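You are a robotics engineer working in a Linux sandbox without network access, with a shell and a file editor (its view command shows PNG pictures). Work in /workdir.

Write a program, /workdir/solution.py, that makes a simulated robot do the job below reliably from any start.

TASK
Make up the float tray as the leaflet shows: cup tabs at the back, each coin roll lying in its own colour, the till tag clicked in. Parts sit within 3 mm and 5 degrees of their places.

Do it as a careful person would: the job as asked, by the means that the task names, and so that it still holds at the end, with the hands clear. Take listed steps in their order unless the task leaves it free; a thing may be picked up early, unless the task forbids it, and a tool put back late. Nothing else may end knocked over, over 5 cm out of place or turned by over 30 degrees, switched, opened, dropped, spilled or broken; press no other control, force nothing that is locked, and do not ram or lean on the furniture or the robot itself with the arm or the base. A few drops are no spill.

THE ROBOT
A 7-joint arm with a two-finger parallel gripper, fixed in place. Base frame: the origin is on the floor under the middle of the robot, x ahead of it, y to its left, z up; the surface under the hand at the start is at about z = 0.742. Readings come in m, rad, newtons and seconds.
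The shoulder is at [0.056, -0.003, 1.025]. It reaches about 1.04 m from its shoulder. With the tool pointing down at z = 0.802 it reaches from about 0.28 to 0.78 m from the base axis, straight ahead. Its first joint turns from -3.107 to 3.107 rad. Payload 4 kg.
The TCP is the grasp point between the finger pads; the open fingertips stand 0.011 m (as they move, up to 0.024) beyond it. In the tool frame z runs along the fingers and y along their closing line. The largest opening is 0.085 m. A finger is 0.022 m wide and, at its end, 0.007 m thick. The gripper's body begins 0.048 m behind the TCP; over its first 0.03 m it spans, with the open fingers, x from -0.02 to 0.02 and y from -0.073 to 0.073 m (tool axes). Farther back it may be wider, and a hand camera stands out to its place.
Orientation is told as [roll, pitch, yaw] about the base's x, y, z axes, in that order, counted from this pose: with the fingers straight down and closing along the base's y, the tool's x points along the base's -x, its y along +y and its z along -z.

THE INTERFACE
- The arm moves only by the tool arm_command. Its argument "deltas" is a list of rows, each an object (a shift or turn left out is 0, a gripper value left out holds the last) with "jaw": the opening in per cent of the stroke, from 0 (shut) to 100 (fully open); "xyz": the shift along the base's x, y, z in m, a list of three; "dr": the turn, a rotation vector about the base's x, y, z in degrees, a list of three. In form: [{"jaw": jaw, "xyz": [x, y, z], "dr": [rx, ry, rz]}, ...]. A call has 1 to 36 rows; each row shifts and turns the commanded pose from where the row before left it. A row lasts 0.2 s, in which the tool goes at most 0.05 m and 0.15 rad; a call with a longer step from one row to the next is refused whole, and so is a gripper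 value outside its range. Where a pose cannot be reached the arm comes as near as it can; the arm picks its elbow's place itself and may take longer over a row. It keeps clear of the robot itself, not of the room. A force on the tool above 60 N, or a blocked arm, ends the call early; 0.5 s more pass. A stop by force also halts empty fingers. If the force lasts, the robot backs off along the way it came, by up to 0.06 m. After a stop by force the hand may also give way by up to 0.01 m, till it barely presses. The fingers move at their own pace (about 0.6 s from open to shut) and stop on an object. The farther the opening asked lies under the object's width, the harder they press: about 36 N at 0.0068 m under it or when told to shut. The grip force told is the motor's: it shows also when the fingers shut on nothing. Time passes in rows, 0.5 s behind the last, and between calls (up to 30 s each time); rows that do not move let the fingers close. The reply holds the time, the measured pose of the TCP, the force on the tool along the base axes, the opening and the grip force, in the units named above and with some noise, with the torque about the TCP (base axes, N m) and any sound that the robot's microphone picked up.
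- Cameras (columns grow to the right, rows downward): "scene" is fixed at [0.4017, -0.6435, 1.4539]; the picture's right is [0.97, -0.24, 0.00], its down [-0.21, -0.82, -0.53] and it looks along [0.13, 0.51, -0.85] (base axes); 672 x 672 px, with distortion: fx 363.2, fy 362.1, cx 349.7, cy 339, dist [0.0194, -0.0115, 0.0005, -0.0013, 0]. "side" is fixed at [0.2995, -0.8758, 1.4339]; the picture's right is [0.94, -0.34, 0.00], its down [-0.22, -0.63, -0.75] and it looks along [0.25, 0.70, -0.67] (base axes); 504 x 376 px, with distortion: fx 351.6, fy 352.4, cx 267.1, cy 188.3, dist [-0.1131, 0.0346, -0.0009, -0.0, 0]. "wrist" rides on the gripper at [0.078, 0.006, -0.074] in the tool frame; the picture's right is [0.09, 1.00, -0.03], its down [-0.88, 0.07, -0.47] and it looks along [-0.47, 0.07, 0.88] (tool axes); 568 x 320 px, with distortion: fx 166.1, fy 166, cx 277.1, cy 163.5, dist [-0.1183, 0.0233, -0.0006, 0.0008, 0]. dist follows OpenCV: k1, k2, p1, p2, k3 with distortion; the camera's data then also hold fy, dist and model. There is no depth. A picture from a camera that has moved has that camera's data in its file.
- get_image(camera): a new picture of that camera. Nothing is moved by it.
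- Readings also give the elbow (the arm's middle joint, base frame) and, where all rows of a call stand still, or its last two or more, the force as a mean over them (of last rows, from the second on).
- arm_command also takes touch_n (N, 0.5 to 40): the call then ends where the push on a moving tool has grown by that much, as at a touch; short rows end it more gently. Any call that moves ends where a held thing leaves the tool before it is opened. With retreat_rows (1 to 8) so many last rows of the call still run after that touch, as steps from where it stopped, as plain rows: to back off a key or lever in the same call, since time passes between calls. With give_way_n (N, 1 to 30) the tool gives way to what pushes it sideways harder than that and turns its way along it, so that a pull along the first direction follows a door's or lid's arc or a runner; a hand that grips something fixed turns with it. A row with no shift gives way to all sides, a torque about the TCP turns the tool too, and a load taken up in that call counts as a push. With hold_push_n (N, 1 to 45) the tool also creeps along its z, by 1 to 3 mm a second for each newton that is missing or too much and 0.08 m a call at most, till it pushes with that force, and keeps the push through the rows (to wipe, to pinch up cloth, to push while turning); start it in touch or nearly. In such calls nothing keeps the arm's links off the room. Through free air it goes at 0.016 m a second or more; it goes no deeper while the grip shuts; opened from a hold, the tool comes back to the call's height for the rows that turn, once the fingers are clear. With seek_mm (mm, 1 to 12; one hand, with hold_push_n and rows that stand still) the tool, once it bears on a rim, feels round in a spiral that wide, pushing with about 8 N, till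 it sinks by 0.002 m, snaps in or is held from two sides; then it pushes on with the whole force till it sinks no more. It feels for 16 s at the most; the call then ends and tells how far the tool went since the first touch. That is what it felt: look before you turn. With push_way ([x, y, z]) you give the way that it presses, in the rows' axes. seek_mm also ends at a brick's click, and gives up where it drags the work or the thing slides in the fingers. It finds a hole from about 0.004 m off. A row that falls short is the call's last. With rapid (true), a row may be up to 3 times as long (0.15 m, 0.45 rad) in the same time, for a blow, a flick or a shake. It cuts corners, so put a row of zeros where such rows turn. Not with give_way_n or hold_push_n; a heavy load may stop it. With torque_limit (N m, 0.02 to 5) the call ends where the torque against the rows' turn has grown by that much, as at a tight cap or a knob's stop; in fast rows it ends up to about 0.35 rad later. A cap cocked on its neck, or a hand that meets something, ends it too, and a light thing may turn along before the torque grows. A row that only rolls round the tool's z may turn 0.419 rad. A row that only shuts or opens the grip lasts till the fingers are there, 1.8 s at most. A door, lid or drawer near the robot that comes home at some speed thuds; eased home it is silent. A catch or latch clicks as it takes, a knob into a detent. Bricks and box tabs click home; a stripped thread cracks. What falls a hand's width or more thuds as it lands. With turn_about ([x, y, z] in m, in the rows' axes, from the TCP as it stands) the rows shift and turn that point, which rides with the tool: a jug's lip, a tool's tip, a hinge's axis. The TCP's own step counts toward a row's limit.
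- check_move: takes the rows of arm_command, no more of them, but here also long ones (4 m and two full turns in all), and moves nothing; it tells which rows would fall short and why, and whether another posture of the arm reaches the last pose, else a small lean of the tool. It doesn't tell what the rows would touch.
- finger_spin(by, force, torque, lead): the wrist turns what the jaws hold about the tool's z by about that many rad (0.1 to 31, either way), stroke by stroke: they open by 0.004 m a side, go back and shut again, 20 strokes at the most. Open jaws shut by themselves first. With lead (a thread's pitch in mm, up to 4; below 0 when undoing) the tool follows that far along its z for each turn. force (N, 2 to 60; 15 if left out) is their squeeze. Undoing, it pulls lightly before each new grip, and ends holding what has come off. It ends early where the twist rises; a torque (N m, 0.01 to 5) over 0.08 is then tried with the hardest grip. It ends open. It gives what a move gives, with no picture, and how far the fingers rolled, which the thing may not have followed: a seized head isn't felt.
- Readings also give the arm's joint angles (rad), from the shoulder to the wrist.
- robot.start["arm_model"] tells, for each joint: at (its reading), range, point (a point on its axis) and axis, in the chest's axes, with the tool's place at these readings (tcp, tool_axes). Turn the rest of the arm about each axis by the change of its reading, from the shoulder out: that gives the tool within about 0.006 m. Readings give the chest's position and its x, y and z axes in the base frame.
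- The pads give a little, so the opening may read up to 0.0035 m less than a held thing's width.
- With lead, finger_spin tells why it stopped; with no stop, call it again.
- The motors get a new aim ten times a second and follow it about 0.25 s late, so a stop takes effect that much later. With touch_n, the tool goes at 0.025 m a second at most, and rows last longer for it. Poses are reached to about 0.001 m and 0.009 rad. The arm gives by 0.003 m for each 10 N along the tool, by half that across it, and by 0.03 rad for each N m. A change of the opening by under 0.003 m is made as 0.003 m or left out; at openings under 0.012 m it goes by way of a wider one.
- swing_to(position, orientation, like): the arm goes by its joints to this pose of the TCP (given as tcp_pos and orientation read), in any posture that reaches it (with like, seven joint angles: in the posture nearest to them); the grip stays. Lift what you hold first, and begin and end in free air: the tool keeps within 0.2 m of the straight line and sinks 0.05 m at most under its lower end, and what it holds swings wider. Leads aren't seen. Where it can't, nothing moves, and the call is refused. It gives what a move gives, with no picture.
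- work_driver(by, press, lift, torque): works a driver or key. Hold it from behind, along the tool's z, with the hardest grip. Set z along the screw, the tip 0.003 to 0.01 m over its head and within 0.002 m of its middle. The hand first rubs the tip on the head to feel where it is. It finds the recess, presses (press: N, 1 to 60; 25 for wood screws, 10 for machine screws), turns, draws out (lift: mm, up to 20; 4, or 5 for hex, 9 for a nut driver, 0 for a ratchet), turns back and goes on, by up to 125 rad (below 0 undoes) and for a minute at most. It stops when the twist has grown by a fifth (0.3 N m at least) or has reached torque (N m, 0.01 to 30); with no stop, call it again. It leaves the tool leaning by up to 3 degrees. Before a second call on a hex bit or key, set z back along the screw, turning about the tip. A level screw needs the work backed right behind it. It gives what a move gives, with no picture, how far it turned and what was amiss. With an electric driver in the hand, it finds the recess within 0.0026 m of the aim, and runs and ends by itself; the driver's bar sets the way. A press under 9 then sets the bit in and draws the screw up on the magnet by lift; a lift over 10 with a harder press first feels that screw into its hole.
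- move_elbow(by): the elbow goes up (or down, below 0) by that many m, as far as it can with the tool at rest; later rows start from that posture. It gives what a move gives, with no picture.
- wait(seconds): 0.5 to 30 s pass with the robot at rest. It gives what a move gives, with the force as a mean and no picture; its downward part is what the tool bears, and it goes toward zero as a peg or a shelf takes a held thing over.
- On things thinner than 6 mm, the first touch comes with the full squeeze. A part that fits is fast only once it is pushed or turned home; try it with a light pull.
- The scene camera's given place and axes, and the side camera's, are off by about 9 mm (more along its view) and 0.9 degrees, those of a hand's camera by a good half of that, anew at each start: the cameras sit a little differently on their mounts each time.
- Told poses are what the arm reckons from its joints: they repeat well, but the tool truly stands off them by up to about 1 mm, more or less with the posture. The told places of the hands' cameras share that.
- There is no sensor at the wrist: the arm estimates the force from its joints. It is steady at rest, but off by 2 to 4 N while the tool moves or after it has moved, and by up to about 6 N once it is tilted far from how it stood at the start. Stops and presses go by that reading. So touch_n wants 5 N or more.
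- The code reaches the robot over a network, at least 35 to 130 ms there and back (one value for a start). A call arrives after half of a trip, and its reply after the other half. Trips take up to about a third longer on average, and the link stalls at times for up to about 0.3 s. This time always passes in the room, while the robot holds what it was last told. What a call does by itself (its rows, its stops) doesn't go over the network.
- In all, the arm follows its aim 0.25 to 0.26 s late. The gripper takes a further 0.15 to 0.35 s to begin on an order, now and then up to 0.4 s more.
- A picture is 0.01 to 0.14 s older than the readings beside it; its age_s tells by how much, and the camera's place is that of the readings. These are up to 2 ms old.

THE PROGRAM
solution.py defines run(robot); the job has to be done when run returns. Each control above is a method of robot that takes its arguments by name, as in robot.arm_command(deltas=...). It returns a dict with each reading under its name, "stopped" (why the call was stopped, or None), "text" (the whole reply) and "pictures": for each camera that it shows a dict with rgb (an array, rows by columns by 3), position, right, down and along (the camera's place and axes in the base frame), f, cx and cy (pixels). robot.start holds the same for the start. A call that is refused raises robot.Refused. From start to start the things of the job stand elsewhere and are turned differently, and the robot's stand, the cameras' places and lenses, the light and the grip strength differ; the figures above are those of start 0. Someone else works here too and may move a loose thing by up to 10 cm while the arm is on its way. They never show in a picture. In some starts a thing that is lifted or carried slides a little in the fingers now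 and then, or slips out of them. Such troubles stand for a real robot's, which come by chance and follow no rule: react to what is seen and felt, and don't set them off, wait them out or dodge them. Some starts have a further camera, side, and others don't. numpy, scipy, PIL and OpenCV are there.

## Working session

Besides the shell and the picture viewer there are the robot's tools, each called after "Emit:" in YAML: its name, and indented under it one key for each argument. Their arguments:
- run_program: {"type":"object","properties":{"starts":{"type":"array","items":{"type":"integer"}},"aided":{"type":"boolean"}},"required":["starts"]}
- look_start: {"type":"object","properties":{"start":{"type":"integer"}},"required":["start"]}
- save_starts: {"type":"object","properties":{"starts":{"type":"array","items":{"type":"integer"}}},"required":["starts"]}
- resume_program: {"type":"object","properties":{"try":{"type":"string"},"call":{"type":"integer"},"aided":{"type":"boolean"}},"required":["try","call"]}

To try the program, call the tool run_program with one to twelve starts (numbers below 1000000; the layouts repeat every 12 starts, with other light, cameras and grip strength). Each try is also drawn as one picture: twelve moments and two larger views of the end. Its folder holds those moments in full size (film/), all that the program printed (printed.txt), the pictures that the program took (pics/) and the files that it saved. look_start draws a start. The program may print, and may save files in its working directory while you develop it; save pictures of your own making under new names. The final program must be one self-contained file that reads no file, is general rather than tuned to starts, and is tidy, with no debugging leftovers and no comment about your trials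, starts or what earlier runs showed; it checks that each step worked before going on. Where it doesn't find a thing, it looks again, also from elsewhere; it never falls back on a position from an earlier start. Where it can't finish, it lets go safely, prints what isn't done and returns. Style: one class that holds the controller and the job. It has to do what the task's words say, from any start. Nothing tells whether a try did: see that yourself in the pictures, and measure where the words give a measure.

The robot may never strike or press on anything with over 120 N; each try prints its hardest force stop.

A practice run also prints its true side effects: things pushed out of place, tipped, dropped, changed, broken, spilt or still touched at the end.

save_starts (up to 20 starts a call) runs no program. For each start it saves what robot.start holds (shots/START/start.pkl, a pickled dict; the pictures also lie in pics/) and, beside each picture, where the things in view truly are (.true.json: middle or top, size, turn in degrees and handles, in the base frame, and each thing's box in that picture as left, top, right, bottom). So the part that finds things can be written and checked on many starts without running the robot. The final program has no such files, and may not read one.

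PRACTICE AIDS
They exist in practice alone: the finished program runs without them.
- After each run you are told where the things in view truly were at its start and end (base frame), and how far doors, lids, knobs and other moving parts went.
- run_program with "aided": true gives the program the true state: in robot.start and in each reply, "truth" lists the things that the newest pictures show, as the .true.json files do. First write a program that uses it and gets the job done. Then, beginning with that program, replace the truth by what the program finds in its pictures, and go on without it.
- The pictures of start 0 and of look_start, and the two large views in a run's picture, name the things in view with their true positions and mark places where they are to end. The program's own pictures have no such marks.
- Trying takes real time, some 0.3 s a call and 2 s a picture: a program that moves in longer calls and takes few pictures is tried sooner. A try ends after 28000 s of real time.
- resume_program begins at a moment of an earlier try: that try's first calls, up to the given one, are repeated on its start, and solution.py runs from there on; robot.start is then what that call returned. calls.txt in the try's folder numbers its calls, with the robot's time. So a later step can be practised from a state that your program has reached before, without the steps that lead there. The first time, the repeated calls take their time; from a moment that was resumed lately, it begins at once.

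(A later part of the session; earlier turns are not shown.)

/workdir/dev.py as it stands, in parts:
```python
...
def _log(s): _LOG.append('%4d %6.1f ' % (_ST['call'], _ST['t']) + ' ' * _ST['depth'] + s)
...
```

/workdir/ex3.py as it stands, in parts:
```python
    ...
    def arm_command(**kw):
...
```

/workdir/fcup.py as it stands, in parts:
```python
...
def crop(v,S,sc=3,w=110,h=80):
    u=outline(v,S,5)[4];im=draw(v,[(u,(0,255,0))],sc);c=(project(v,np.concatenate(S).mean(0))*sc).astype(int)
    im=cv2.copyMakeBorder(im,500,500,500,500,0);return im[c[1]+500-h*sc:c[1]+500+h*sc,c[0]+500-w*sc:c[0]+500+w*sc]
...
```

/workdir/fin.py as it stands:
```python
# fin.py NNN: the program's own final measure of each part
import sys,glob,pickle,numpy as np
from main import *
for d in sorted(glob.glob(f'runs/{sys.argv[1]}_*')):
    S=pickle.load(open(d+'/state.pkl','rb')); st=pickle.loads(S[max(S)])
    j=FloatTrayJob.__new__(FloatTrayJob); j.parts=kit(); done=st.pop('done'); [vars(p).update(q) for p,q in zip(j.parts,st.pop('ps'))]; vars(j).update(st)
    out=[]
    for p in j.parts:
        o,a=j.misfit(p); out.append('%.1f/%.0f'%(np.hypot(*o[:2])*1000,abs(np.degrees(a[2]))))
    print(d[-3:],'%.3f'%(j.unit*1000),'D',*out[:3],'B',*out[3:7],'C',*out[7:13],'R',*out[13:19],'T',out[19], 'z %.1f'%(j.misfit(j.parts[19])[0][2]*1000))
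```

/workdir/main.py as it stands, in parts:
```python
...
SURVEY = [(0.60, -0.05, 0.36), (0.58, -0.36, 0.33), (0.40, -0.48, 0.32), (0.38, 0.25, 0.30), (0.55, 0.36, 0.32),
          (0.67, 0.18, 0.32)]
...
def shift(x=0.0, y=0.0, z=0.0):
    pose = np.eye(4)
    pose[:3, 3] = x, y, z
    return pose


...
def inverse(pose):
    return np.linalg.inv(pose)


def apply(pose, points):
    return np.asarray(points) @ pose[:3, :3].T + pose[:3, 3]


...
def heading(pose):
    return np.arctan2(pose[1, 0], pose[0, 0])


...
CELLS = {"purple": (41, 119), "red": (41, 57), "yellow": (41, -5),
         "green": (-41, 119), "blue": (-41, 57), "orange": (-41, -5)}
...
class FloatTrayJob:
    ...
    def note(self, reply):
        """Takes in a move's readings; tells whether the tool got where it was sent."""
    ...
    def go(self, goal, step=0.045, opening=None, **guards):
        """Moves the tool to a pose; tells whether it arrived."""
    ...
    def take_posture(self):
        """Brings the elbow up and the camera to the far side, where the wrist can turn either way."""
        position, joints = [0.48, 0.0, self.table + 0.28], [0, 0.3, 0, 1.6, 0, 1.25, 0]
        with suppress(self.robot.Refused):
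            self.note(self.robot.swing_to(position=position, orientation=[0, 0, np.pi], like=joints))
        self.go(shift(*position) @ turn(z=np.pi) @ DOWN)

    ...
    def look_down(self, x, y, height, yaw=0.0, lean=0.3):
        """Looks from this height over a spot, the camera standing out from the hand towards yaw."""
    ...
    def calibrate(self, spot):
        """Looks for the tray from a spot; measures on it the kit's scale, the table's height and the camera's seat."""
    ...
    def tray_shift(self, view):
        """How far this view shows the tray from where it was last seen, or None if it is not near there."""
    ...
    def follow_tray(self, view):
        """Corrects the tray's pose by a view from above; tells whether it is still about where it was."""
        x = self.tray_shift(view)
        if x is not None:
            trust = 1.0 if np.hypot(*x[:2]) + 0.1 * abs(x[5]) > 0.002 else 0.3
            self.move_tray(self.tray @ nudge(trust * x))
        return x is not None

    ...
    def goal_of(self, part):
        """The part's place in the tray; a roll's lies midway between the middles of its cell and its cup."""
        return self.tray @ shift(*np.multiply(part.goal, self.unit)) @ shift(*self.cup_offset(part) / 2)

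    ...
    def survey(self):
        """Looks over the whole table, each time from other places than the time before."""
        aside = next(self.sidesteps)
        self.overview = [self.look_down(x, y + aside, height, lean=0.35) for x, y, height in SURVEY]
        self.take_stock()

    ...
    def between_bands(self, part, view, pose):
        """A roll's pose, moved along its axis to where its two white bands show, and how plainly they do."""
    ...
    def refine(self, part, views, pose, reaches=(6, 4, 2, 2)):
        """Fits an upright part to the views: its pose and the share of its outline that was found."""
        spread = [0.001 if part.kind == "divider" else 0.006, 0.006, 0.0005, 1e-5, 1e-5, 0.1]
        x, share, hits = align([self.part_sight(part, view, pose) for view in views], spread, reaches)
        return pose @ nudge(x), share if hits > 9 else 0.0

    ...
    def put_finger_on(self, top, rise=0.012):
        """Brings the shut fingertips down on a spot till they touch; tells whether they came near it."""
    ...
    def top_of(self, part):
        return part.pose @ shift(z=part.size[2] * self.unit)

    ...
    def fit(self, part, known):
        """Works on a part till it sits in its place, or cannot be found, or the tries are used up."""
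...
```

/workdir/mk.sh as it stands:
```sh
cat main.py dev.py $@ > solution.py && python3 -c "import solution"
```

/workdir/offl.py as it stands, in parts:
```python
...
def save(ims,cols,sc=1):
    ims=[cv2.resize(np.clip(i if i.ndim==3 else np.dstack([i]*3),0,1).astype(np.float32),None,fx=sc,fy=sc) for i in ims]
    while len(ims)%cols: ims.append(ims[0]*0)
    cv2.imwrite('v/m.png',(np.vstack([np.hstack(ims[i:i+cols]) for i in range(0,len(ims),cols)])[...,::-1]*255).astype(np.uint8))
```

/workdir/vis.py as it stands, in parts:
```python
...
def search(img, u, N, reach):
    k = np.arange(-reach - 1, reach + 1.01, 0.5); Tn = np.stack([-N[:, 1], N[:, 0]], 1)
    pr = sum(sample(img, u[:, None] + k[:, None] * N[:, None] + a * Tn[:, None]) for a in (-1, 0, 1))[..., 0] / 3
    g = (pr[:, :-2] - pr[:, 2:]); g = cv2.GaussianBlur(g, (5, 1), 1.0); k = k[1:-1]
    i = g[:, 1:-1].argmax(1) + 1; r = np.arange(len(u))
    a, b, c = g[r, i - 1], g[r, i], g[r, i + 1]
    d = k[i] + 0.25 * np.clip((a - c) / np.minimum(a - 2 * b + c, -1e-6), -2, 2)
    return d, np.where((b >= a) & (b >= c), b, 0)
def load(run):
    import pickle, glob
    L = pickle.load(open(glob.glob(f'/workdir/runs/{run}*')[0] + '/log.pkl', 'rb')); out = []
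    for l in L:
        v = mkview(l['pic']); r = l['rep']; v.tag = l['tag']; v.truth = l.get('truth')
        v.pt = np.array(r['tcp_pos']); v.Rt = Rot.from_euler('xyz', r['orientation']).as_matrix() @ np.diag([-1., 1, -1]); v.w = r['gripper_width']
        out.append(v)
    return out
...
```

```bash
cd /workdir && cat > sl.py <<'E'
import sys,glob,re,numpy as np
def P(s): return np.array([float(x) for x in re.findall(r'-?\d+\.\d',s)])
rows=[];first=[]
for d in sum((sorted(glob.glob(f'runs/{r}_*')) for r in sys.argv[1:]),[]):
    last={};pend=None;goal=None;placed=None
    for l in open(d+'/log.txt'):
        m=re.search(r'refine\((\w+) roll \[v\d+\] <([^>]*)> \[8 5 3 2',l)
        if m: goal=P(m[2]); fresh=True; continue
        m=re.search(r' place\((\w+) roll',l)
        if m: placed=m[1]
        m=re.search(r'between_bands\((\w+) roll.*-> \[<([^>]*)>',l)
        if m and goal is not None and fresh:
            fresh=False; p=P(m[2]); a=np.radians(goal[5]); R=np.array([[np.cos(a),np.sin(a)],[-np.sin(a),np.cos(a)]]); o=np.r_[R@(p-goal)[:2],p[5]-goal[5]]
            if placed==m[1]: first.append((m[1],*o)); placed=None
            if pend is not None and m[1] in last: rows.append((m[1],d[5:8]+d[14:],*(R@pend[:2]*1000),np.degrees(pend[3]),*(o-last[m[1]]),last[m[1]][1]))
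            pend=None; last[m[1]]=o
        m=re.search(r' slide\(<[^>]*> \[([^\]]*)\] ([-\d.e]+)\)',l)
        if m: pend=np.array([float(x) for x in m[1].split()]+[float(m[2])])
for c in 'purple red yellow green blue orange'.split():
    print(c,'y:',' '.join('%.1f>%.1f'%(abs(r[3]),r[6]*np.sign(r[3])) for r in sorted(rows,key=lambda r:abs(r[3])) if r[0]==c and abs(r[3])>1.5))
    print(c,'x:',' '.join('%.1f>%.1f'%(abs(r[2]),r[5]*np.sign(r[2])) for r in sorted(rows,key=lambda r:abs(r[2])) if r[0]==c and abs(r[2])>1.2))
    F=np.array([f[1:] for f in first if f[0]==c]); print('   first n',len(F),'mean',F.mean(0).round(1),'sd',F.std(0).round(1),'y',np.sort(F[:,1]).round(1))
E
python3 sl.py 013 016
```

```text
purple y: 1.8>0.4 1.8>0.1 2.1>-0.7 2.2>-0.1 2.2>2.3 2.4>0.7 2.5>0.0 2.6>-0.1 2.8>0.5 2.8>-0.3 2.9>-0.0 3.0>-0.1 3.2>-0.3 3.3>0.6 3.3>0.6 3.4>-0.4 3.7>0.2 3.7>0.2 4.0>4.6
purple x: 1.5>-0.1 1.6>1.2 1.7>0.4 1.7>-0.1 1.8>0.3 1.8>0.2 1.9>-0.4 1.9>-0.2 1.9>-0.1 1.9>0.2 2.0>-0.1 2.0>0.1 2.0>0.7 2.0>2.7 2.1>-0.0 2.3>1.2 2.3>0.3 4.2>3.1
   first n 16 mean [ 0.2 -0.3 -0.2] sd [1.4 1.1 1.4] y [-2.1 -1.2 -1.1 -1.  -1.  -0.9 -0.8 -0.8 -0.7 -0.5  0.1  0.3  0.8  1.
  1.4  2. ]
red y: 2.0>-0.3 2.4>1.7 2.5>1.2 2.6>1.4 3.5>0.7 4.4>3.5 4.6>6.2 4.8>4.5
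red x: 1.5>0.5 1.5>0.1 2.0>1.7 2.2>1.8
   first n 16 mean [-0.1  0.1 -0.2] sd [0.9 1.4 1. ] y [-3.1 -1.6 -1.1 -0.8 -0.7 -0.5 -0.4  0.1  0.3  0.7  0.7  1.4  1.4  1.6
  2.2  2.3]
yellow y: 1.5>-0.7 1.8>1.2 2.1>-0.3 2.2>1.6 2.5>-0.4 2.5>0.7 2.7>0.0 2.7>-0.3 2.8>0.6 2.8>0.4 2.8>0.2 3.0>0.4 3.0>2.6 3.1>0.2 3.1>0.3 3.2>-0.2 3.3>-0.0 3.3>-0.8 3.4>-0.3 3.4>-2.3 3.5>0.2 3.5>1.4 3.5>-0.0 3.5>1.4 3.6>0.5 3.8>-0.3 3.9>0.4 3.9>1.2 4.0>-0.4 4.1>0.2 4.4>0.9 4.4>4.6 7.4>3.1 8.0>5.5
yellow x: 1.3>0.0 1.4>0.1 1.4>0.3 1.4>0.8 1.6>0.5 1.7>0.0 2.5>2.4
   first n 16 mean [-0.2  0.7 -0.4] sd [0.9 1.9 1.3] y [-2.6 -2.3 -1.7 -1.1 -0.4  0.1  0.6  0.8  1.   1.1  1.5  1.7  2.   2.3
  2.7  4.9]
green y: 2.5>0.8 2.6>1.6 3.6>3.7 3.9>3.7 4.5>4.7 7.8>4.7 8.6>4.8
green x: 2.0>-0.4 2.0>1.3 2.0>0.1 2.2>0.2 2.2>-0.0 2.3>0.3 2.5>0.2 2.6>0.3
   first n 16 mean [ 0.  -0.2  0.2] sd [0.9 2.3 1.1] y [-5.8 -3.  -1.7 -0.8 -0.6 -0.6 -0.2 -0.2 -0.1  0.1  0.1  0.2  0.2  1.9
  2.4  5.2]
blue y: 1.6>-0.7 1.8>0.4 2.5>0.5 3.2>1.1 3.5>0.5 5.6>2.1
blue x: 1.3>0.6 1.3>1.6 1.4>0.3 1.4>0.1
   first n 16 mean [ 0.2 -0.5 -0.3] sd [0.6 1.1 0.9] y [-2.8 -2.1 -1.5 -1.1 -1.  -0.8 -0.7 -0.6 -0.5 -0.4 -0.1  0.1  0.2  0.4
  1.4  1.8]
orange y: 1.7>0.4 2.0>0.3 2.0>-1.4 2.4>1.0 2.6>-0.3 2.6>-0.4 2.6>0.2 2.8>-0.2 2.9>0.1 3.0>0.3 3.1>0.4 3.3>2.1 3.6>1.1 4.2>4.4
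orange x: 1.5>0.9 1.6>1.2 3.6>3.7
   first n 16 mean [ 0.3  0.5 -0.8] sd [1.  1.1 1.3] y [-1.8 -1.4 -1.2 -0.2 -0.1  0.3  0.3  0.3  0.6  0.7  1.2  1.4  1.5  1.7
  1.8  2.1]
```

```bash
cd /workdir && cp main.py main_v3.py
cat > ex4.py <<'E'

_CAP=1000
def _wiggle(job, top, way, angle, force, amp):
    if job.put_finger_on(top):
        t = np.linspace(0, 1, 29); share = np.minimum(1, t / 0.65)
        track = np.outer(share, way) + np.outer(amp * np.minimum(1, 2 * (1 - t)) * np.sin(7 * np.pi * t), top[:3, 0])
        rows = [{"xyz": [0, 0, 0]}] * 6 + [{"xyz": d.tolist(), "dr": [0, 0, float(np.degrees(angle * s))]} for d, s in zip(np.diff(track, axis=0), np.diff(share))]
        job.note(job.robot.arm_command(deltas=rows, hold_push_n=force))
        job.aim = job.tool.copy()
        job.go(shift(z=0.012) @ job.aim, step=0.002)
def _experiment(job):
    job.take_posture()
    any(job.calibrate(s) for s in SURVEY)
    rng = np.random.default_rng(int(job.unit * 1e9))
    job.survey()
    cups, rolls = job.parts[7:13], job.parts[13:19]
    for p in cups: job.fit(p, False)
    job.survey()
    st = job.sits_true; job.sits_true = lambda p, t: True
    for p in rolls: job.fit(p, False)
    def meas(r, c):
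        goal = job.goal_of(c)
        v = job.look_down(*apply(goal, [0.01, 0, 0])[:2], 0.2, heading(goal)); x = job.tray_shift(v)
        if x is not None and np.hypot(*x[:2]) > 0.0015: job.follow_tray(v)
        cp = job.refine(c, [v], goal, (8, 5, 3, 2))[0]
        rp = job.between_bands(r, v, job.refine(r, [v], job.goal_of(r), (8, 5, 3, 2))[0])[0]
        r.pose, c.pose = rp, cp
        f = lambda p: [*(inverse(goal) @ p)[:2, 3] * 1000, np.degrees(heading(inverse(goal) @ p))]
        return np.array(f(rp) + f(cp) + list(x[:2] * 1000 if x is not None else (9, 9)))
    for r, c in zip(rolls, cups):
        if not (r.done and c.done): continue
        m = meas(r, c)
        for k in range(5):
            force, amp = [(5, 3.5), (8, 0), (8, 2.5), (8, 4), (11, 3.5)][rng.integers(5)]
            tgt = np.array([rng.uniform(-2, 2), -np.sign(m[1]) * rng.uniform(0.3, 2.2), rng.uniform(-2, 2)]); d = tgt - m[:3]
            way = job.tray[:3, :2] @ d[:2] / 1000
            _wiggle(job, job.top_of(r), way, np.radians(d[2]), force, amp / 1000)
            n = meas(r, c)
            _log('WIG %s %d %.1f ' % (r.colour, force, amp) + ' '.join('%.2f' % x for x in (*d, *(n - m), *n)))
            m = n
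E
sh mk.sh ex4.py
```

```text
(no output)
```

Emit:
run_program:
  starts: [0,1,2,3,110,111]
  aided: true

```text
start 0: the program ran to its end; ended at 1290 s after 637 calls; force stops 0; side effects: none; picture: runs/017_start0/film.png
truly, at the start (base frame, m): float tray middle [0.55, -0.121, 0.765], turned -111.0 degrees; two pound coin cup middle [0.704, 0.3, 0.767], turned 92.0 degrees; two pound coin roll middle [0.774, 0.026, 0.765], turned -100.0 degrees; one pound coin cup middle [0.485, 0.114, 0.767], turned -83.0 degrees; one pound coin roll middle [0.764, -0.021, 0.762], turned -100.0 degrees; fifty pence coin cup middle [0.677, 0.089, 0.767], turned 86.0 degrees; fifty pence coin roll middle [0.805, 0.215, 0.764], turned 80.0 degrees; twenty pence coin cup middle [0.691, 0.171, 0.767], turned -91.0 degrees; twenty pence coin roll middle [0.781, 0.074, 0.761], turned 80.0 degrees; ten pence coin cup middle [0.47, 0.209, 0.767], turned -71.0 degrees; ten pence coin roll middle [0.797, 0.167, 0.762], turned -100.0 degrees; two pence coin cup middle [0.531, 0.343, 0.767], turned -113.0 degrees; two pence coin roll middle [0.79, 0.12, 0.763], turned -100.0 degrees; five pound note bundle middle [0.425, -0.487, 0.783], turned -11.0 degrees; ten pound note bundle middle [0.452, -0.346, 0.785], turned -11.0 degrees; twenty pound note bundle middle [0.412, -0.557, 0.787], turned -11.0 degrees
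truly, at the end (base frame, m): float tray middle [0.55, -0.121, 0.765], turned -111.0 degrees; two pound coin cup middle [0.642, -0.025, 0.773], turned -111.0 degrees; two pound coin roll middle [0.642, -0.025, 0.765], turned -110.0 degrees; one pound coin cup middle [0.619, -0.085, 0.773], turned -111.0 degrees; one pound coin roll middle [0.617, -0.083, 0.763], turned -112.0 degrees; fifty pence coin cup middle [0.597, -0.143, 0.773], turned -111.0 degrees; fifty pence coin roll middle [0.597, -0.144, 0.765], turned 70.0 degrees; twenty pence coin cup middle [0.563, 0.005, 0.773], turned -111.0 degrees; twenty pence coin roll middle [0.564, 0.005, 0.762], turned 69.0 degrees; ten pence coin cup middle [0.54, -0.054, 0.773], turned -111.0 degrees; ten pence coin roll middle [0.542, -0.055, 0.763], turned -111.0 degrees; two pence coin cup middle [0.516, -0.113, 0.773], turned -111.0 degrees; two pence coin roll middle [0.518, -0.113, 0.764], turned -111.0 degrees; five pound note bundle middle [0.425, -0.487, 0.783], turned -11.0 degrees; ten pound note bundle middle [0.452, -0.346, 0.785], turned -11.0 degrees; twenty pound note bundle middle [0.412, -0.557, 0.787], turned -11.0 degrees

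start 1: the program ran to its end; ended at 1331 s after 655 calls; force stops 0; side effects: none; picture: runs/017_start1/film.png
truly, at the start (base frame, m): float tray middle [0.527, -0.038, 0.757], turned -100.0 degrees; two pound coin cup middle [0.368, 0.407, 0.759], turned -80.0 degrees; two pound coin roll middle [0.69, 0.385, 0.757], turned 91.0 degrees; one pound coin cup middle [0.588, 0.156, 0.759], turned 91.0 degrees; one pound coin roll middle [0.7, 0.143, 0.755], turned -89.0 degrees; fifty pence coin cup middle [0.457, 0.176, 0.759], turned 112.0 degrees; fifty pence coin roll middle [0.691, 0.288, 0.757], turned 91.0 degrees; twenty pence coin cup middle [0.363, 0.301, 0.759], turned 91.0 degrees; twenty pence coin roll middle [0.692, 0.239, 0.754], turned 91.0 degrees; ten pence coin cup middle [0.56, 0.324, 0.759], turned -92.0 degrees; ten pence coin roll middle [0.691, 0.336, 0.755], turned 91.0 degrees; two pence coin cup middle [0.592, 0.412, 0.759], turned 96.0 degrees; two pence coin roll middle [0.693, 0.192, 0.756], turned 91.0 degrees; five pound note bundle middle [0.506, -0.364, 0.775], turned -9.0 degrees; ten pound note bundle middle [0.528, -0.228, 0.777], turned -9.0 degrees; twenty pound note bundle middle [0.495, -0.432, 0.779], turned -9.0 degrees
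truly, at the end (base frame, m): float tray middle [0.527, -0.038, 0.757], turned -100.0 degrees; two pound coin cup middle [0.596, 0.069, 0.764], turned -100.0 degrees; two pound coin roll middle [0.594, 0.069, 0.757], turned 80.0 degrees; one pound coin cup middle [0.583, 0.009, 0.764], turned -100.0 degrees; one pound coin roll middle [0.585, 0.011, 0.755], turned -99.0 degrees; fifty pence coin cup middle [0.572, -0.051, 0.764], turned -100.0 degrees; fifty pence coin roll middle [0.575, -0.05, 0.757], turned 80.0 degrees; twenty pence coin cup middle [0.515, 0.083, 0.764], turned -100.0 degrees; twenty pence coin roll middle [0.514, 0.084, 0.754], turned 80.0 degrees; ten pence coin cup middle [0.503, 0.023, 0.764], turned -100.0 degrees; ten pence coin roll middle [0.506, 0.025, 0.755], turned 80.0 degrees; two pence coin cup middle [0.494, -0.036, 0.764], turned -100.0 degrees; two pence coin roll middle [0.492, -0.035, 0.756], turned 81.0 degrees; five pound note bundle middle [0.506, -0.364, 0.775], turned -9.0 degrees; ten pound note bundle middle [0.528, -0.228, 0.777], turned -9.0 degrees; twenty pound note bundle middle [0.495, -0.432, 0.779], turned -9.0 degrees

start 2: the program ran to its end; ended at 1239 s after 607 calls; force stops 0; side effects: none; picture: runs/017_start2/film.png
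truly, at the start (base frame, m): float tray middle [0.57, -0.156, 0.76], turned -105.0 degrees; two pound coin cup middle [0.705, 0.178, 0.762], turned -97.0 degrees; two pound coin roll middle [0.789, 0.119, 0.76], turned -102.0 degrees; one pound coin cup middle [0.662, 0.058, 0.762], turned -114.0 degrees; one pound coin roll middle [0.761, -0.021, 0.756], turned -102.0 degrees; fifty pence coin cup middle [0.557, 0.077, 0.762], turned -116.0 degrees; fifty pence coin roll middle [0.809, 0.212, 0.759], turned -102.0 degrees; twenty pence coin cup middle [0.536, 0.289, 0.762], turned -76.0 degrees; twenty pence coin roll middle [0.78, 0.073, 0.755], turned -102.0 degrees; ten pence coin cup middle [0.694, 0.275, 0.762], turned -95.0 degrees; ten pence coin roll middle [0.799, 0.166, 0.757], turned -102.0 degrees; two pence coin cup middle [0.468, 0.116, 0.762], turned -117.0 degrees; two pence coin roll middle [0.77, 0.026, 0.758], turned -102.0 degrees; five pound note bundle middle [0.476, -0.505, 0.779], turned -16.0 degrees; ten pound note bundle middle [0.517, -0.361, 0.781], turned -16.0 degrees; twenty pound note bundle middle [0.455, -0.577, 0.783], turned -16.0 degrees
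truly, at the end (base frame, m): float tray middle [0.57, -0.156, 0.76], turned -105.0 degrees; two pound coin cup middle [0.654, -0.048, 0.768], turned -105.0 degrees; two pound coin roll middle [0.653, -0.046, 0.76], turned -104.0 degrees; one pound coin cup middle [0.637, -0.111, 0.768], turned -105.0 degrees; one pound coin roll middle [0.638, -0.112, 0.757], turned -105.0 degrees; fifty pence coin cup middle [0.62, -0.175, 0.768], turned -105.0 degrees; fifty pence coin roll middle [0.62, -0.175, 0.76], turned -105.0 degrees; twenty pence coin cup middle [0.569, -0.024, 0.768], turned -105.0 degrees; twenty pence coin roll middle [0.568, -0.023, 0.756], turned -103.0 degrees; ten pence coin cup middle [0.552, -0.089, 0.768], turned -105.0 degrees; ten pence coin roll middle [0.554, -0.087, 0.758], turned -105.0 degrees; two pence coin cup middle [0.535, -0.151, 0.768], turned -105.0 degrees; two pence coin roll middle [0.533, -0.152, 0.759], turned -105.0 degrees; five pound note bundle middle [0.476, -0.505, 0.779], turned -16.0 degrees; ten pound note bundle middle [0.517, -0.361, 0.781], turned -16.0 degrees; twenty pound note bundle middle [0.455, -0.577, 0.783], turned -16.0 degrees

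start 3: the program ran to its end; ended at 1291 s after 607 calls; force stops 0; side effects: none; picture: runs/017_start3/film.png
truly, at the start (base frame, m): float tray middle [0.566, 0.005, 0.774], turned -86.0 degrees; two pound coin cup middle [0.68, 0.433, 0.776], turned 65.0 degrees; two pound coin roll middle [0.714, 0.243, 0.774], turned -83.0 degrees; one pound coin cup middle [0.45, 0.307, 0.776], turned 104.0 degrees; one pound coin roll middle [0.73, 0.104, 0.77], turned -83.0 degrees; fifty pence coin cup middle [0.587, 0.313, 0.776], turned 77.0 degrees; fifty pence coin roll middle [0.703, 0.336, 0.773], turned -83.0 degrees; twenty pence coin cup middle [0.394, 0.396, 0.776], turned -111.0 degrees; twenty pence coin roll middle [0.719, 0.197, 0.769], turned -84.0 degrees; ten pence coin cup middle [0.613, 0.221, 0.776], turned -85.0 degrees; ten pence coin roll middle [0.708, 0.29, 0.771], turned -83.0 degrees; two pence coin cup middle [0.485, 0.226, 0.776], turned 107.0 degrees; two pence coin roll middle [0.724, 0.15, 0.772], turned -83.0 degrees; five pound note bundle middle [0.474, -0.365, 0.793], turned 0.0 degrees; ten pound note bundle middle [0.474, -0.215, 0.795], turned 0.0 degrees; twenty pound note bundle middle [0.474, -0.44, 0.797], turned 0.0 degrees
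truly, at the end (base frame, m): float tray middle [0.566, 0.005, 0.774], turned -86.0 degrees; two pound coin cup middle [0.608, 0.135, 0.782], turned -85.0 degrees; two pound coin roll middle [0.616, 0.137, 0.774], turned -87.0 degrees; one pound coin cup middle [0.615, 0.07, 0.782], turned -86.0 degrees; one pound coin roll middle [0.618, 0.071, 0.771], turned -85.0 degrees; fifty pence coin cup middle [0.618, 0.005, 0.782], turned -86.0 degrees; fifty pence coin roll middle [0.619, 0.003, 0.773], turned -86.0 degrees; twenty pence coin cup middle [0.522, 0.13, 0.782], turned -86.0 degrees; twenty pence coin roll middle [0.527, 0.13, 0.77], turned -86.0 degrees; ten pence coin cup middle [0.527, 0.063, 0.782], turned -85.0 degrees; ten pence coin roll middle [0.528, 0.063, 0.772], turned -86.0 degrees; two pence coin cup middle [0.532, -0.002, 0.782], turned -86.0 degrees; two pence coin roll middle [0.535, -0.003, 0.773], turned -86.0 degrees; five pound note bundle middle [0.474, -0.365, 0.793], turned 0.0 degrees; ten pound note bundle middle [0.474, -0.215, 0.795], turned 0.0 degrees; twenty pound note bundle middle [0.474, -0.44, 0.797], turned 0.0 degrees

start 110: the program ran to its end; ended at 1356 s after 652 calls; force stops 0; side effects: none; picture: runs/017_start110/film.png
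truly, at the start (base frame, m): float tray middle [0.57, -0.156, 0.76], turned -105.0 degrees; two pound coin cup middle [0.705, 0.178, 0.762], turned -97.0 degrees; two pound coin roll middle [0.789, 0.119, 0.76], turned -102.0 degrees; one pound coin cup middle [0.662, 0.058, 0.762], turned -114.0 degrees; one pound coin roll middle [0.761, -0.021, 0.756], turned -102.0 degrees; fifty pence coin cup middle [0.557, 0.077, 0.762], turned -116.0 degrees; fifty pence coin roll middle [0.809, 0.212, 0.759], turned -102.0 degrees; twenty pence coin cup middle [0.536, 0.289, 0.762], turned -76.0 degrees; twenty pence coin roll middle [0.78, 0.073, 0.755], turned -102.0 degrees; ten pence coin cup middle [0.694, 0.275, 0.762], turned -95.0 degrees; ten pence coin roll middle [0.799, 0.166, 0.757], turned -102.0 degrees; two pence coin cup middle [0.468, 0.116, 0.762], turned -117.0 degrees; two pence coin roll middle [0.77, 0.026, 0.758], turned -102.0 degrees; five pound note bundle middle [0.476, -0.505, 0.779], turned -16.0 degrees; ten pound note bundle middle [0.517, -0.361, 0.781], turned -16.0 degrees; twenty pound note bundle middle [0.455, -0.577, 0.783], turned -16.0 degrees
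truly, at the end (base frame, m): float tray middle [0.57, -0.156, 0.76], turned -105.0 degrees; two pound coin cup middle [0.651, -0.047, 0.768], turned -105.0 degrees; two pound coin roll middle [0.652, -0.048, 0.76], turned -106.0 degrees; one pound coin cup middle [0.635, -0.109, 0.768], turned -104.0 degrees; one pound coin roll middle [0.636, -0.111, 0.757], turned -104.0 degrees; fifty pence coin cup middle [0.619, -0.173, 0.768], turned -105.0 degrees; fifty pence coin roll middle [0.621, -0.178, 0.76], turned -106.0 degrees; twenty pence coin cup middle [0.566, -0.024, 0.768], turned -104.0 degrees; twenty pence coin roll middle [0.567, -0.024, 0.756], turned -103.0 degrees; ten pence coin cup middle [0.55, -0.087, 0.768], turned -104.0 degrees; ten pence coin roll middle [0.55, -0.089, 0.758], turned -105.0 degrees; two pence coin cup middle [0.532, -0.153, 0.768], turned -105.0 degrees; two pence coin roll middle [0.535, -0.152, 0.759], turned -105.0 degrees; five pound note bundle middle [0.476, -0.505, 0.779], turned -16.0 degrees; ten pound note bundle middle [0.517, -0.361, 0.781], turned -16.0 degrees; twenty pound note bundle middle [0.455, -0.577, 0.783], turned -16.0 degrees

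start 111: the program ran to its end; ended at 1280 s after 613 calls; force stops 0; side effects: none; picture: runs/017_start111/film.png
truly, at the start (base frame, m): float tray middle [0.566, 0.005, 0.774], turned -86.0 degrees; two pound coin cup middle [0.68, 0.433, 0.776], turned 65.0 degrees; two pound coin roll middle [0.714, 0.243, 0.774], turned -83.0 degrees; one pound coin cup middle [0.45, 0.307, 0.776], turned 104.0 degrees; one pound coin roll middle [0.73, 0.104, 0.77], turned -83.0 degrees; fifty pence coin cup middle [0.587, 0.313, 0.776], turned 77.0 degrees; fifty pence coin roll middle [0.703, 0.336, 0.773], turned -83.0 degrees; twenty pence coin cup middle [0.394, 0.396, 0.776], turned -111.0 degrees; twenty pence coin roll middle [0.719, 0.197, 0.769], turned -84.0 degrees; ten pence coin cup middle [0.613, 0.221, 0.776], turned -85.0 degrees; ten pence coin roll middle [0.708, 0.29, 0.771], turned -83.0 degrees; two pence coin cup middle [0.485, 0.226, 0.776], turned 107.0 degrees; two pence coin roll middle [0.724, 0.15, 0.772], turned -83.0 degrees; five pound note bundle middle [0.474, -0.365, 0.793], turned 0.0 degrees; ten pound note bundle middle [0.474, -0.215, 0.795], turned 0.0 degrees; twenty pound note bundle middle [0.474, -0.44, 0.797], turned 0.0 degrees
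truly, at the end (base frame, m): float tray middle [0.566, 0.005, 0.774], turned -86.0 degrees; two pound coin cup middle [0.61, 0.134, 0.782], turned -86.0 degrees; two pound coin roll middle [0.611, 0.137, 0.774], turned -87.0 degrees; one pound coin cup middle [0.613, 0.069, 0.782], turned -86.0 degrees; one pound coin roll middle [0.613, 0.071, 0.771], turned -86.0 degrees; fifty pence coin cup middle [0.619, 0.004, 0.782], turned -86.0 degrees; fifty pence coin roll middle [0.623, 0.004, 0.773], turned -87.0 degrees; twenty pence coin cup middle [0.522, 0.129, 0.782], turned -86.0 degrees; twenty pence coin roll middle [0.521, 0.13, 0.77], turned -88.0 degrees; ten pence coin cup middle [0.526, 0.064, 0.782], turned -86.0 degrees; ten pence coin roll middle [0.529, 0.065, 0.772], turned -86.0 degrees; two pence coin cup middle [0.531, -0.002, 0.782], turned -86.0 degrees; two pence coin roll middle [0.532, -0.004, 0.773], turned -87.0 degrees; five pound note bundle middle [0.474, -0.365, 0.793], turned 0.0 degrees; ten pound note bundle middle [0.474, -0.215, 0.795], turned 0.0 degrees; twenty pound note bundle middle [0.474, -0.44, 0.797], turned 0.0 degrees
```

```bash
cd /workdir && cat > wg.py <<'E'
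import sys,glob,numpy as np
np.set_printoptions(precision=1,suppress=True,linewidth=200)
R=[]
for d in sorted(glob.glob(f'runs/{sys.argv[1]}_*')):
    for l in open(d+'/log.txt'):
        if 'WIG' in l:
            w=l.split('WIG')[1].split(); R.append((int(d[14:]),w[0],(int(w[1]),float(w[2])),np.array(w[3:],float)))
for par in sorted({r[2] for r in R}):
    A=np.array([r[3] for r in R if r[2]==par]); e=A[:,3:6]-A[:,:3]
    print(par,len(A),'gain',[round(float(A[:,k]@A[:,3+k]/(A[:,k]@A[:,k])),2) for k in range(3)],'err mean',e.mean(0),'sd',e.std(0),'cup mv mean',A[:,6:9].mean(0),'sd',A[:,6:9].std(0))
    print('    y',' '.join('%.1f>%.1f'%(abs(a[1]),a[4]*np.sign(a[1])) for a in sorted(A,key=lambda a:abs(a[1]))))
for s in sorted({r[0] for r in R}):
    A=np.array([r[3] for r in R if r[0]==s]); e=A[:,3:6]-A[:,:3]; print(s,'err mean',e.mean(0),'sd',e.std(0),'cup pos mean',A[:,14:16].mean(0),'max',np.hypot(A[:,14],A[:,15]).max().round(1))
E
python3 wg.py 017; grep -B22 -m3 WIG runs/017_start3/log.txt | grep -E "arm_c|WIG|put_finger" | cut -c1-150 | tail -12
```

```text
(5, 3.5) 30 gain [0.01, 0.32, 0.34] err mean [ 2.9  0.2 -0.6] sd [3.6 1.7 1.4] cup mv mean [ 0.2 -0.1  0.1] sd [0.9 0.4 0.3]
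    y 0.6>0.9 1.0>0.3 1.2>0.8 1.3>0.6 1.3>0.1 1.3>0.4 1.4>1.3 1.4>0.5 1.4>1.1 1.5>1.3 1.6>1.1 1.7>0.8 1.9>1.1 1.9>-0.5 1.9>1.6 1.9>0.1 2.0>0.2 2.1>0.3 2.1>0.1 2.2>0.0 2.5>1.1 2.5>2.2 2.7>2.1 2.8>-0.7 3.0>0.4 3.1>0.4 3.4>0.8 3.4>1.8 3.7>0.3 4.1>1.6
(8, 0.0) 41 gain [0.63, 0.46, 0.5] err mean [ 0.8 -0.1 -0.2] sd [0.9 1.7 1.1] cup mv mean [0.3 0.1 0.1] sd [0.7 0.3 0.3]
    y 0.7>0.3 1.0>0.4 1.0>0.5 1.1>0.3 1.3>0.6 1.3>0.7 1.3>0.2 1.4>0.3 1.5>0.6 1.6>-0.3 1.7>1.3 1.7>1.8 1.7>0.8 1.8>0.8 1.8>0.9 1.9>0.5 1.9>0.4 2.0>0.3 2.0>0.4 2.0>1.7 2.0>1.4 2.1>0.8 2.1>1.4 2.2>1.1 2.2>-0.7 2.3>1.5 2.3>0.8 2.4>0.9 2.5>0.7 2.5>1.9 2.6>1.0 2.6>1.6 2.7>0.1 2.8>2.0 2.8>0.1 2.9>0.7 3.0>1.2 3.4>0.2 3.6>0.5 4.2>-0.8 10.1>7.8
(8, 2.5) 43 gain [0.47, 0.48, 0.39] err mean [ 1.5  0.1 -0.2] sd [1.5 1.5 1.3] cup mv mean [0.1 0.  0.1] sd [0.9 0.4 0.4]
    y 0.5>-0.1 0.5>0.3 0.6>-0.2 0.6>-0.0 0.8>0.6 0.9>0.5 1.0>0.6 1.0>1.7 1.2>0.8 1.3>0.2 1.3>0.7 1.4>2.1 1.5>0.8 1.5>1.2 1.7>0.5 1.8>1.3 1.8>0.5 1.9>0.6 1.9>0.2 2.0>0.3 2.2>0.3 2.2>0.4 2.2>2.4 2.3>1.7 2.4>0.5 2.4>-0.3 2.4>1.0 2.4>0.9 2.5>0.7 2.5>2.7 2.6>1.6 2.6>0.5 2.7>1.8 2.9>2.5 2.9>0.8 3.0>1.8 3.1>-0.1 3.3>2.3 3.4>2.2 3.6>0.7 5.0>1.3 5.5>3.1 5.8>3.9
(8, 4.0) 26 gain [0.1, 0.68, 0.36] err mean [ 2.4  0.1 -0.1] sd [3.  1.4 1.3] cup mv mean [-0.2 -0.  -0.1] sd [0.7 0.5 0.3]
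    y 0.5>0.5 1.1>0.0 1.1>1.4 1.2>1.5 1.3>0.5 1.5>0.3 1.6>1.5 1.7>1.4 1.8>0.1 1.8>0.8 1.8>0.6 2.0>2.3 2.1>2.4 2.2>0.6 2.3>1.1 2.4>2.3 2.4>2.9 2.5>0.3 2.7>3.0 2.8>2.3 2.9>-0.4 3.1>3.7 3.7>2.8 3.7>3.4 6.0>1.5 6.1>6.0
(11, 3.5) 40 gain [0.43, 0.56, 0.48] err mean [1.5 0.3 0.1] sd [1.8 1.5 1.1] cup mv mean [-0.1 -0.  -0. ] sd [0.7 0.4 0.4]
    y 0.6>1.2 0.7>0.1 0.7>0.4 0.8>0.7 0.9>0.4 0.9>0.0 1.0>0.1 1.0>1.1 1.1>0.0 1.3>-0.1 1.5>0.3 1.6>1.8 1.7>0.0 1.7>1.0 1.8>-0.2 1.9>1.9 2.1>2.2 2.2>1.3 2.2>0.2 2.3>2.0 2.4>1.9 2.4>3.6 2.5>2.3 2.6>-0.0 2.7>1.9 2.8>1.0 2.9>2.5 2.9>0.6 3.0>3.6 3.3>0.1 3.3>1.3 3.3>2.5 3.5>1.6 3.6>0.1 3.7>1.1 3.8>2.3 4.1>1.5 4.2>2.7 4.3>3.0 5.2>4.2
0 err mean [ 0.9  0.2 -0.1] sd [0.7 1.4 0.9] cup pos mean [ 0.8 -0. ] max 2.6
1 err mean [ 0.7  0.6 -0.1] sd [0.8 1.4 1.1] cup pos mean [ 0.  -0.3] max 1.8
2 err mean [ 0.9  0.2 -0.3] sd [1.1 1.  1.2] cup pos mean [0.8 0.1] max 2.0
3 err mean [4.4 0.6 0.3] sd [3.5 1.8 1.3] cup pos mean [0.3 0.4] max 2.7
110 err mean [ 0.7 -0.2 -0.2] sd [0.9 1.8 1.1] cup pos mean [-1.1  0.9] max 3.0
111 err mean [ 2.6 -0.7 -0.8] sd [2.3 1.4 1.5] cup pos mean [ 0.6 -0.7] max 2.5
 321  582.0  * arm_c [15] p=[0.609, 0.1377, 0.8307] F=[-1.4, -0.9, 0.4] w=0.0 g=74.3 
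 323  587.9  * arm_c [5] p=[0.6091, 0.1375, 0.8129] F=[-1.6, 0.0, 0.2] w=0.0 g=73.8 !! stopped in row 16: the force on the tool changed by as much as 
 323  587.9 put_finger_on(<608.9 137.4 787.7|-0.0 -0.0 2.3>) -> True 
 324  595.3 * arm_c [5] p=[0.6089, 0.135, 0.8129] F=[0.0, 0.4, 4.1] w=0.0 g=73.4 
 328  601.0 WIG purple 5 3.5 -1.54 -2.78 2.80 9.60 0.73 0.87 -0.03 -0.19 -0.14 9.02 9.01 10.51 2.13 -1.04 -0.14 -0.02 -0.28 9.00 9.00
 329  603.3 put_finger_on(<618.5 138.8 787.7|-0.0 -0.0 3.1>) -> False 
 332  607.1 WIG purple 8 4.0 -11.00 -2.86 -0.78 0.17 0.40 0.15 0.09 0.30 0.45 0.00 0.00 10.68 2.52 -0.89 -0.05 0.28 0.17 9.00 9.00
 334  611.6  * arm_c [15] p=[0.6185, 0.1392, 0.832] F=[-1.8, -0.1, -0.1] w=0.0 g=73.7 
 336  617.4  * arm_c [5] p=[0.6182, 0.1387, 0.8129] F=[-1.2, -0.9, 2.0] w=0.0 g=82.2 !! stopped in row 16: the force on the tool changed by as much as
 336  617.4 put_finger_on(<618.6 139.2 787.7|-0.0 -0.0 3.3>) -> True 
 337  624.8 * arm_c [5] p=[0.6067, 0.1354, 0.8129] F=[1.2, 0.5, 4.1] w=0.0 g=74.0 
 341  630.6 WIG purple 5 3.5 -12.52 -3.37 -0.82 -0.38 -0.83 -0.13 -0.28 -0.51 -0.35 0.00 0.00 10.30 1.70 -1.03 -0.32 -0.23 -0.18 9.00 9.00
```

```bash
cd /workdir; python3 -c "
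from PIL import Image
im=Image.open('start0/pics/000_scene.png'); print(im.size)
im.crop((250,230,520,420)).resize((1215,855),Image.LANCZOS).save('v/m.png')"
cat > tr16.py <<'E'
import numpy as np,pickle
from main import *
D={100:"537 -43 548 84 547 86 566 26 565 26 583 -32 584 -32 469 60 469 59 488 1 488 1 506 -57 507 -57",
101:"559 -82 608 48 608 46 610 -18 608 -18 610 -85 611 -84 521 45 521 45 522 -20 521 -20 523 -86 523 -86",
102:"549 -11 582 122 582 123 591 57 590 58 601 -9 601 -7 494 110 495 109 504 43 504 43 515 -21 514 -21",
103:"542 -54 606 59 606 61 598 -3 598 -1 591 -64 590 -64 524 70 525 70 517 8 517 10 509 -54 508 -52",
104:"579 -14 621 96 621 96 621 40 622 42 623 -16 623 -17 546 95 546 96 546 38 546 39 548 -19 548 -18",
105:"562 -129 642 -21 643 -21 626 -84 624 -83 609 -146 610 -144 559 1 558 1 543 -62 542 -63 526 -125 525 -124",
106:"551 22 604 146 603 146 603 81 603 84 603 17 601 16 518 147 517 147 516 83 516 83 515 16 515 17",
107:"533 -81 550 52 550 53 566 -10 566 -9 583 -73 584 -73 468 30 468 30 484 -33 484 -33 500 -95 500 -95",
108:"550 -121 639 -25 639 -26 617 -84 616 -83 594 -142 594 -143 563 4 563 6 539 -53 538 -53 516 -112 517 -111",
109:"527 -38 594 69 596 71 583 9 583 8 573 -50 574 -51 515 82 515 82 504 23 504 22 493 -38 494 -37",
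110:"570 -156 653 -48 652 -48 634 -111 635 -110 617 -174 618 -176 570 -25 570 -25 552 -88 551 -90 534 -151 535 -153",
111:"565 5 608 136 608 137 613 70 613 68 617 3 617 1 521 129 520 128 525 63 525 64 530 -3 530 -4"}
for s,t in D.items():
    S=pickle.load(open(f'runs/016_start{s}/state.pkl','rb')); st=pickle.loads(S[max(S)])
    P=np.array(t.split(),float).reshape(-1,2); u=st['unit']*1000; T=st['tray']; R=T[:2,:2]
    o=P[0]+R[:,0]*7.5*u; mine=T[:2,3]*1000; o=(o+mine)/2
    G=o+np.array(list(CELLS.values()))@R.T*u; C,L=P[1::2],P[2::2]
    M=np.array([p['pose'][:2,3]*1000 for p in st['ps'][7:19]])
    n=lambda a:' '.join('%.1f'%x for x in np.linalg.norm(a,axis=1))
    print(s,'cup',n(C-G),'| roll-cell',n(L-G),'| roll-cup',n(L-C),'| my roll-cup',n(M[6:]-M[:6]),'| my roll-cell',n(M[6:]-G+o-mine))
E
python3 tr16.py
```

```text
(672, 672)
100 cup 2.6 2.0 1.1 1.9 0.8 0.8 | roll-cell 3.5 1.3 1.5 0.9 0.8 0.9 | roll-cup 2.2 1.0 1.0 1.0 0.0 1.0 | my roll-cup 2.4 1.2 0.5 0.8 0.9 1.7 | my roll-cell 2.0 1.2 1.3 0.4 0.5 0.4
101 cup 1.8 1.9 1.0 0.0 1.1 1.2 | roll-cell 0.5 2.3 2.0 0.0 1.5 1.2 | roll-cup 2.0 2.0 1.4 0.0 1.0 0.0 | my roll-cup 1.4 0.4 0.8 0.4 1.0 0.3 | my roll-cell 1.5 1.9 1.5 0.3 0.9 1.1
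102 cup 1.6 0.4 0.7 0.4 1.0 1.0 | roll-cell 1.2 1.1 1.3 1.3 1.0 0.7 | roll-cup 1.0 1.4 2.0 1.4 0.0 1.0 | my roll-cup 1.4 0.5 1.8 0.8 0.2 0.4 | my roll-cell 0.3 0.3 1.0 1.1 1.3 0.5
103 cup 0.6 0.5 1.9 0.8 1.1 1.2 | roll-cell 2.6 2.5 1.4 1.0 2.7 2.4 | roll-cup 2.0 2.0 1.0 1.0 2.0 2.2 | my roll-cup 2.0 0.9 0.6 0.8 1.5 0.9 | my roll-cell 1.5 2.0 0.6 0.8 1.5 2.0
104 cup 0.8 1.5 1.6 0.4 0.9 0.4 | roll-cell 0.8 2.3 0.9 1.1 1.4 1.2 | roll-cup 0.0 2.2 1.0 1.0 1.0 1.0 | my roll-cup 0.9 1.8 1.1 0.9 0.7 1.4 | my roll-cell 1.1 1.5 0.7 0.2 0.9 1.6
105 cup 1.1 1.1 0.2 1.0 0.9 0.2 | roll-cell 2.0 1.2 2.1 0.4 0.8 1.5 | roll-cup 1.0 2.2 2.2 1.0 1.4 1.4 | my roll-cup 1.5 0.6 1.6 0.6 0.3 1.6 | my roll-cell 1.3 1.5 1.7 1.2 1.1 1.8
106 cup 1.1 0.7 1.6 1.1 0.9 1.2 | roll-cell 0.3 2.8 0.7 0.2 0.9 0.6 | roll-cup 1.0 3.0 2.2 1.0 0.0 1.0 | my roll-cup 0.6 1.7 1.0 0.8 0.3 1.5 | my roll-cell 1.4 1.4 1.1 1.0 0.6 1.0
107 cup 1.0 0.4 0.5 1.6 1.3 0.4 | roll-cell 0.4 0.9 1.1 1.6 1.3 0.4 | roll-cup 1.0 1.0 1.0 0.0 0.0 0.0 | my roll-cup 1.4 1.0 1.5 1.2 1.3 0.9 | my roll-cell 0.4 1.1 1.7 2.0 2.0 0.5
108 cup 1.1 1.0 1.4 1.4 1.5 1.0 | roll-cell 0.1 1.7 0.7 2.3 1.7 2.3 | roll-cup 1.0 1.4 1.0 2.0 1.0 1.4 | my roll-cup 1.1 1.2 1.1 1.7 0.7 0.7 | my roll-cell 1.4 1.1 0.6 1.1 0.6 1.4
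109 cup 0.6 0.3 1.5 1.3 0.7 0.4 | roll-cell 3.4 0.8 1.5 1.3 0.8 1.2 | roll-cup 2.8 1.0 1.4 0.0 1.0 1.4 | my roll-cup 2.0 1.1 1.7 0.4 1.1 0.7 | my roll-cell 2.1 1.1 1.0 0.9 1.3 0.6
110 cup 0.5 1.5 1.6 1.5 0.9 1.2 | roll-cell 0.7 1.3 1.2 1.5 1.5 1.2 | roll-cup 1.0 1.4 2.2 0.0 2.2 2.2 | my roll-cup 1.1 0.9 1.7 1.2 1.1 1.8 | my roll-cell 0.6 0.6 0.8 1.5 1.6 0.9
111 cup 0.4 0.8 0.2 0.9 0.2 0.5 | roll-cell 1.4 1.4 2.0 1.6 0.8 1.0 | roll-cup 1.0 2.0 2.0 1.4 1.0 1.0 | my roll-cup 1.8 0.7 2.5 0.9 1.0 1.6 | my roll-cell 1.1 1.3 1.9 2.0 0.2 1.3
```

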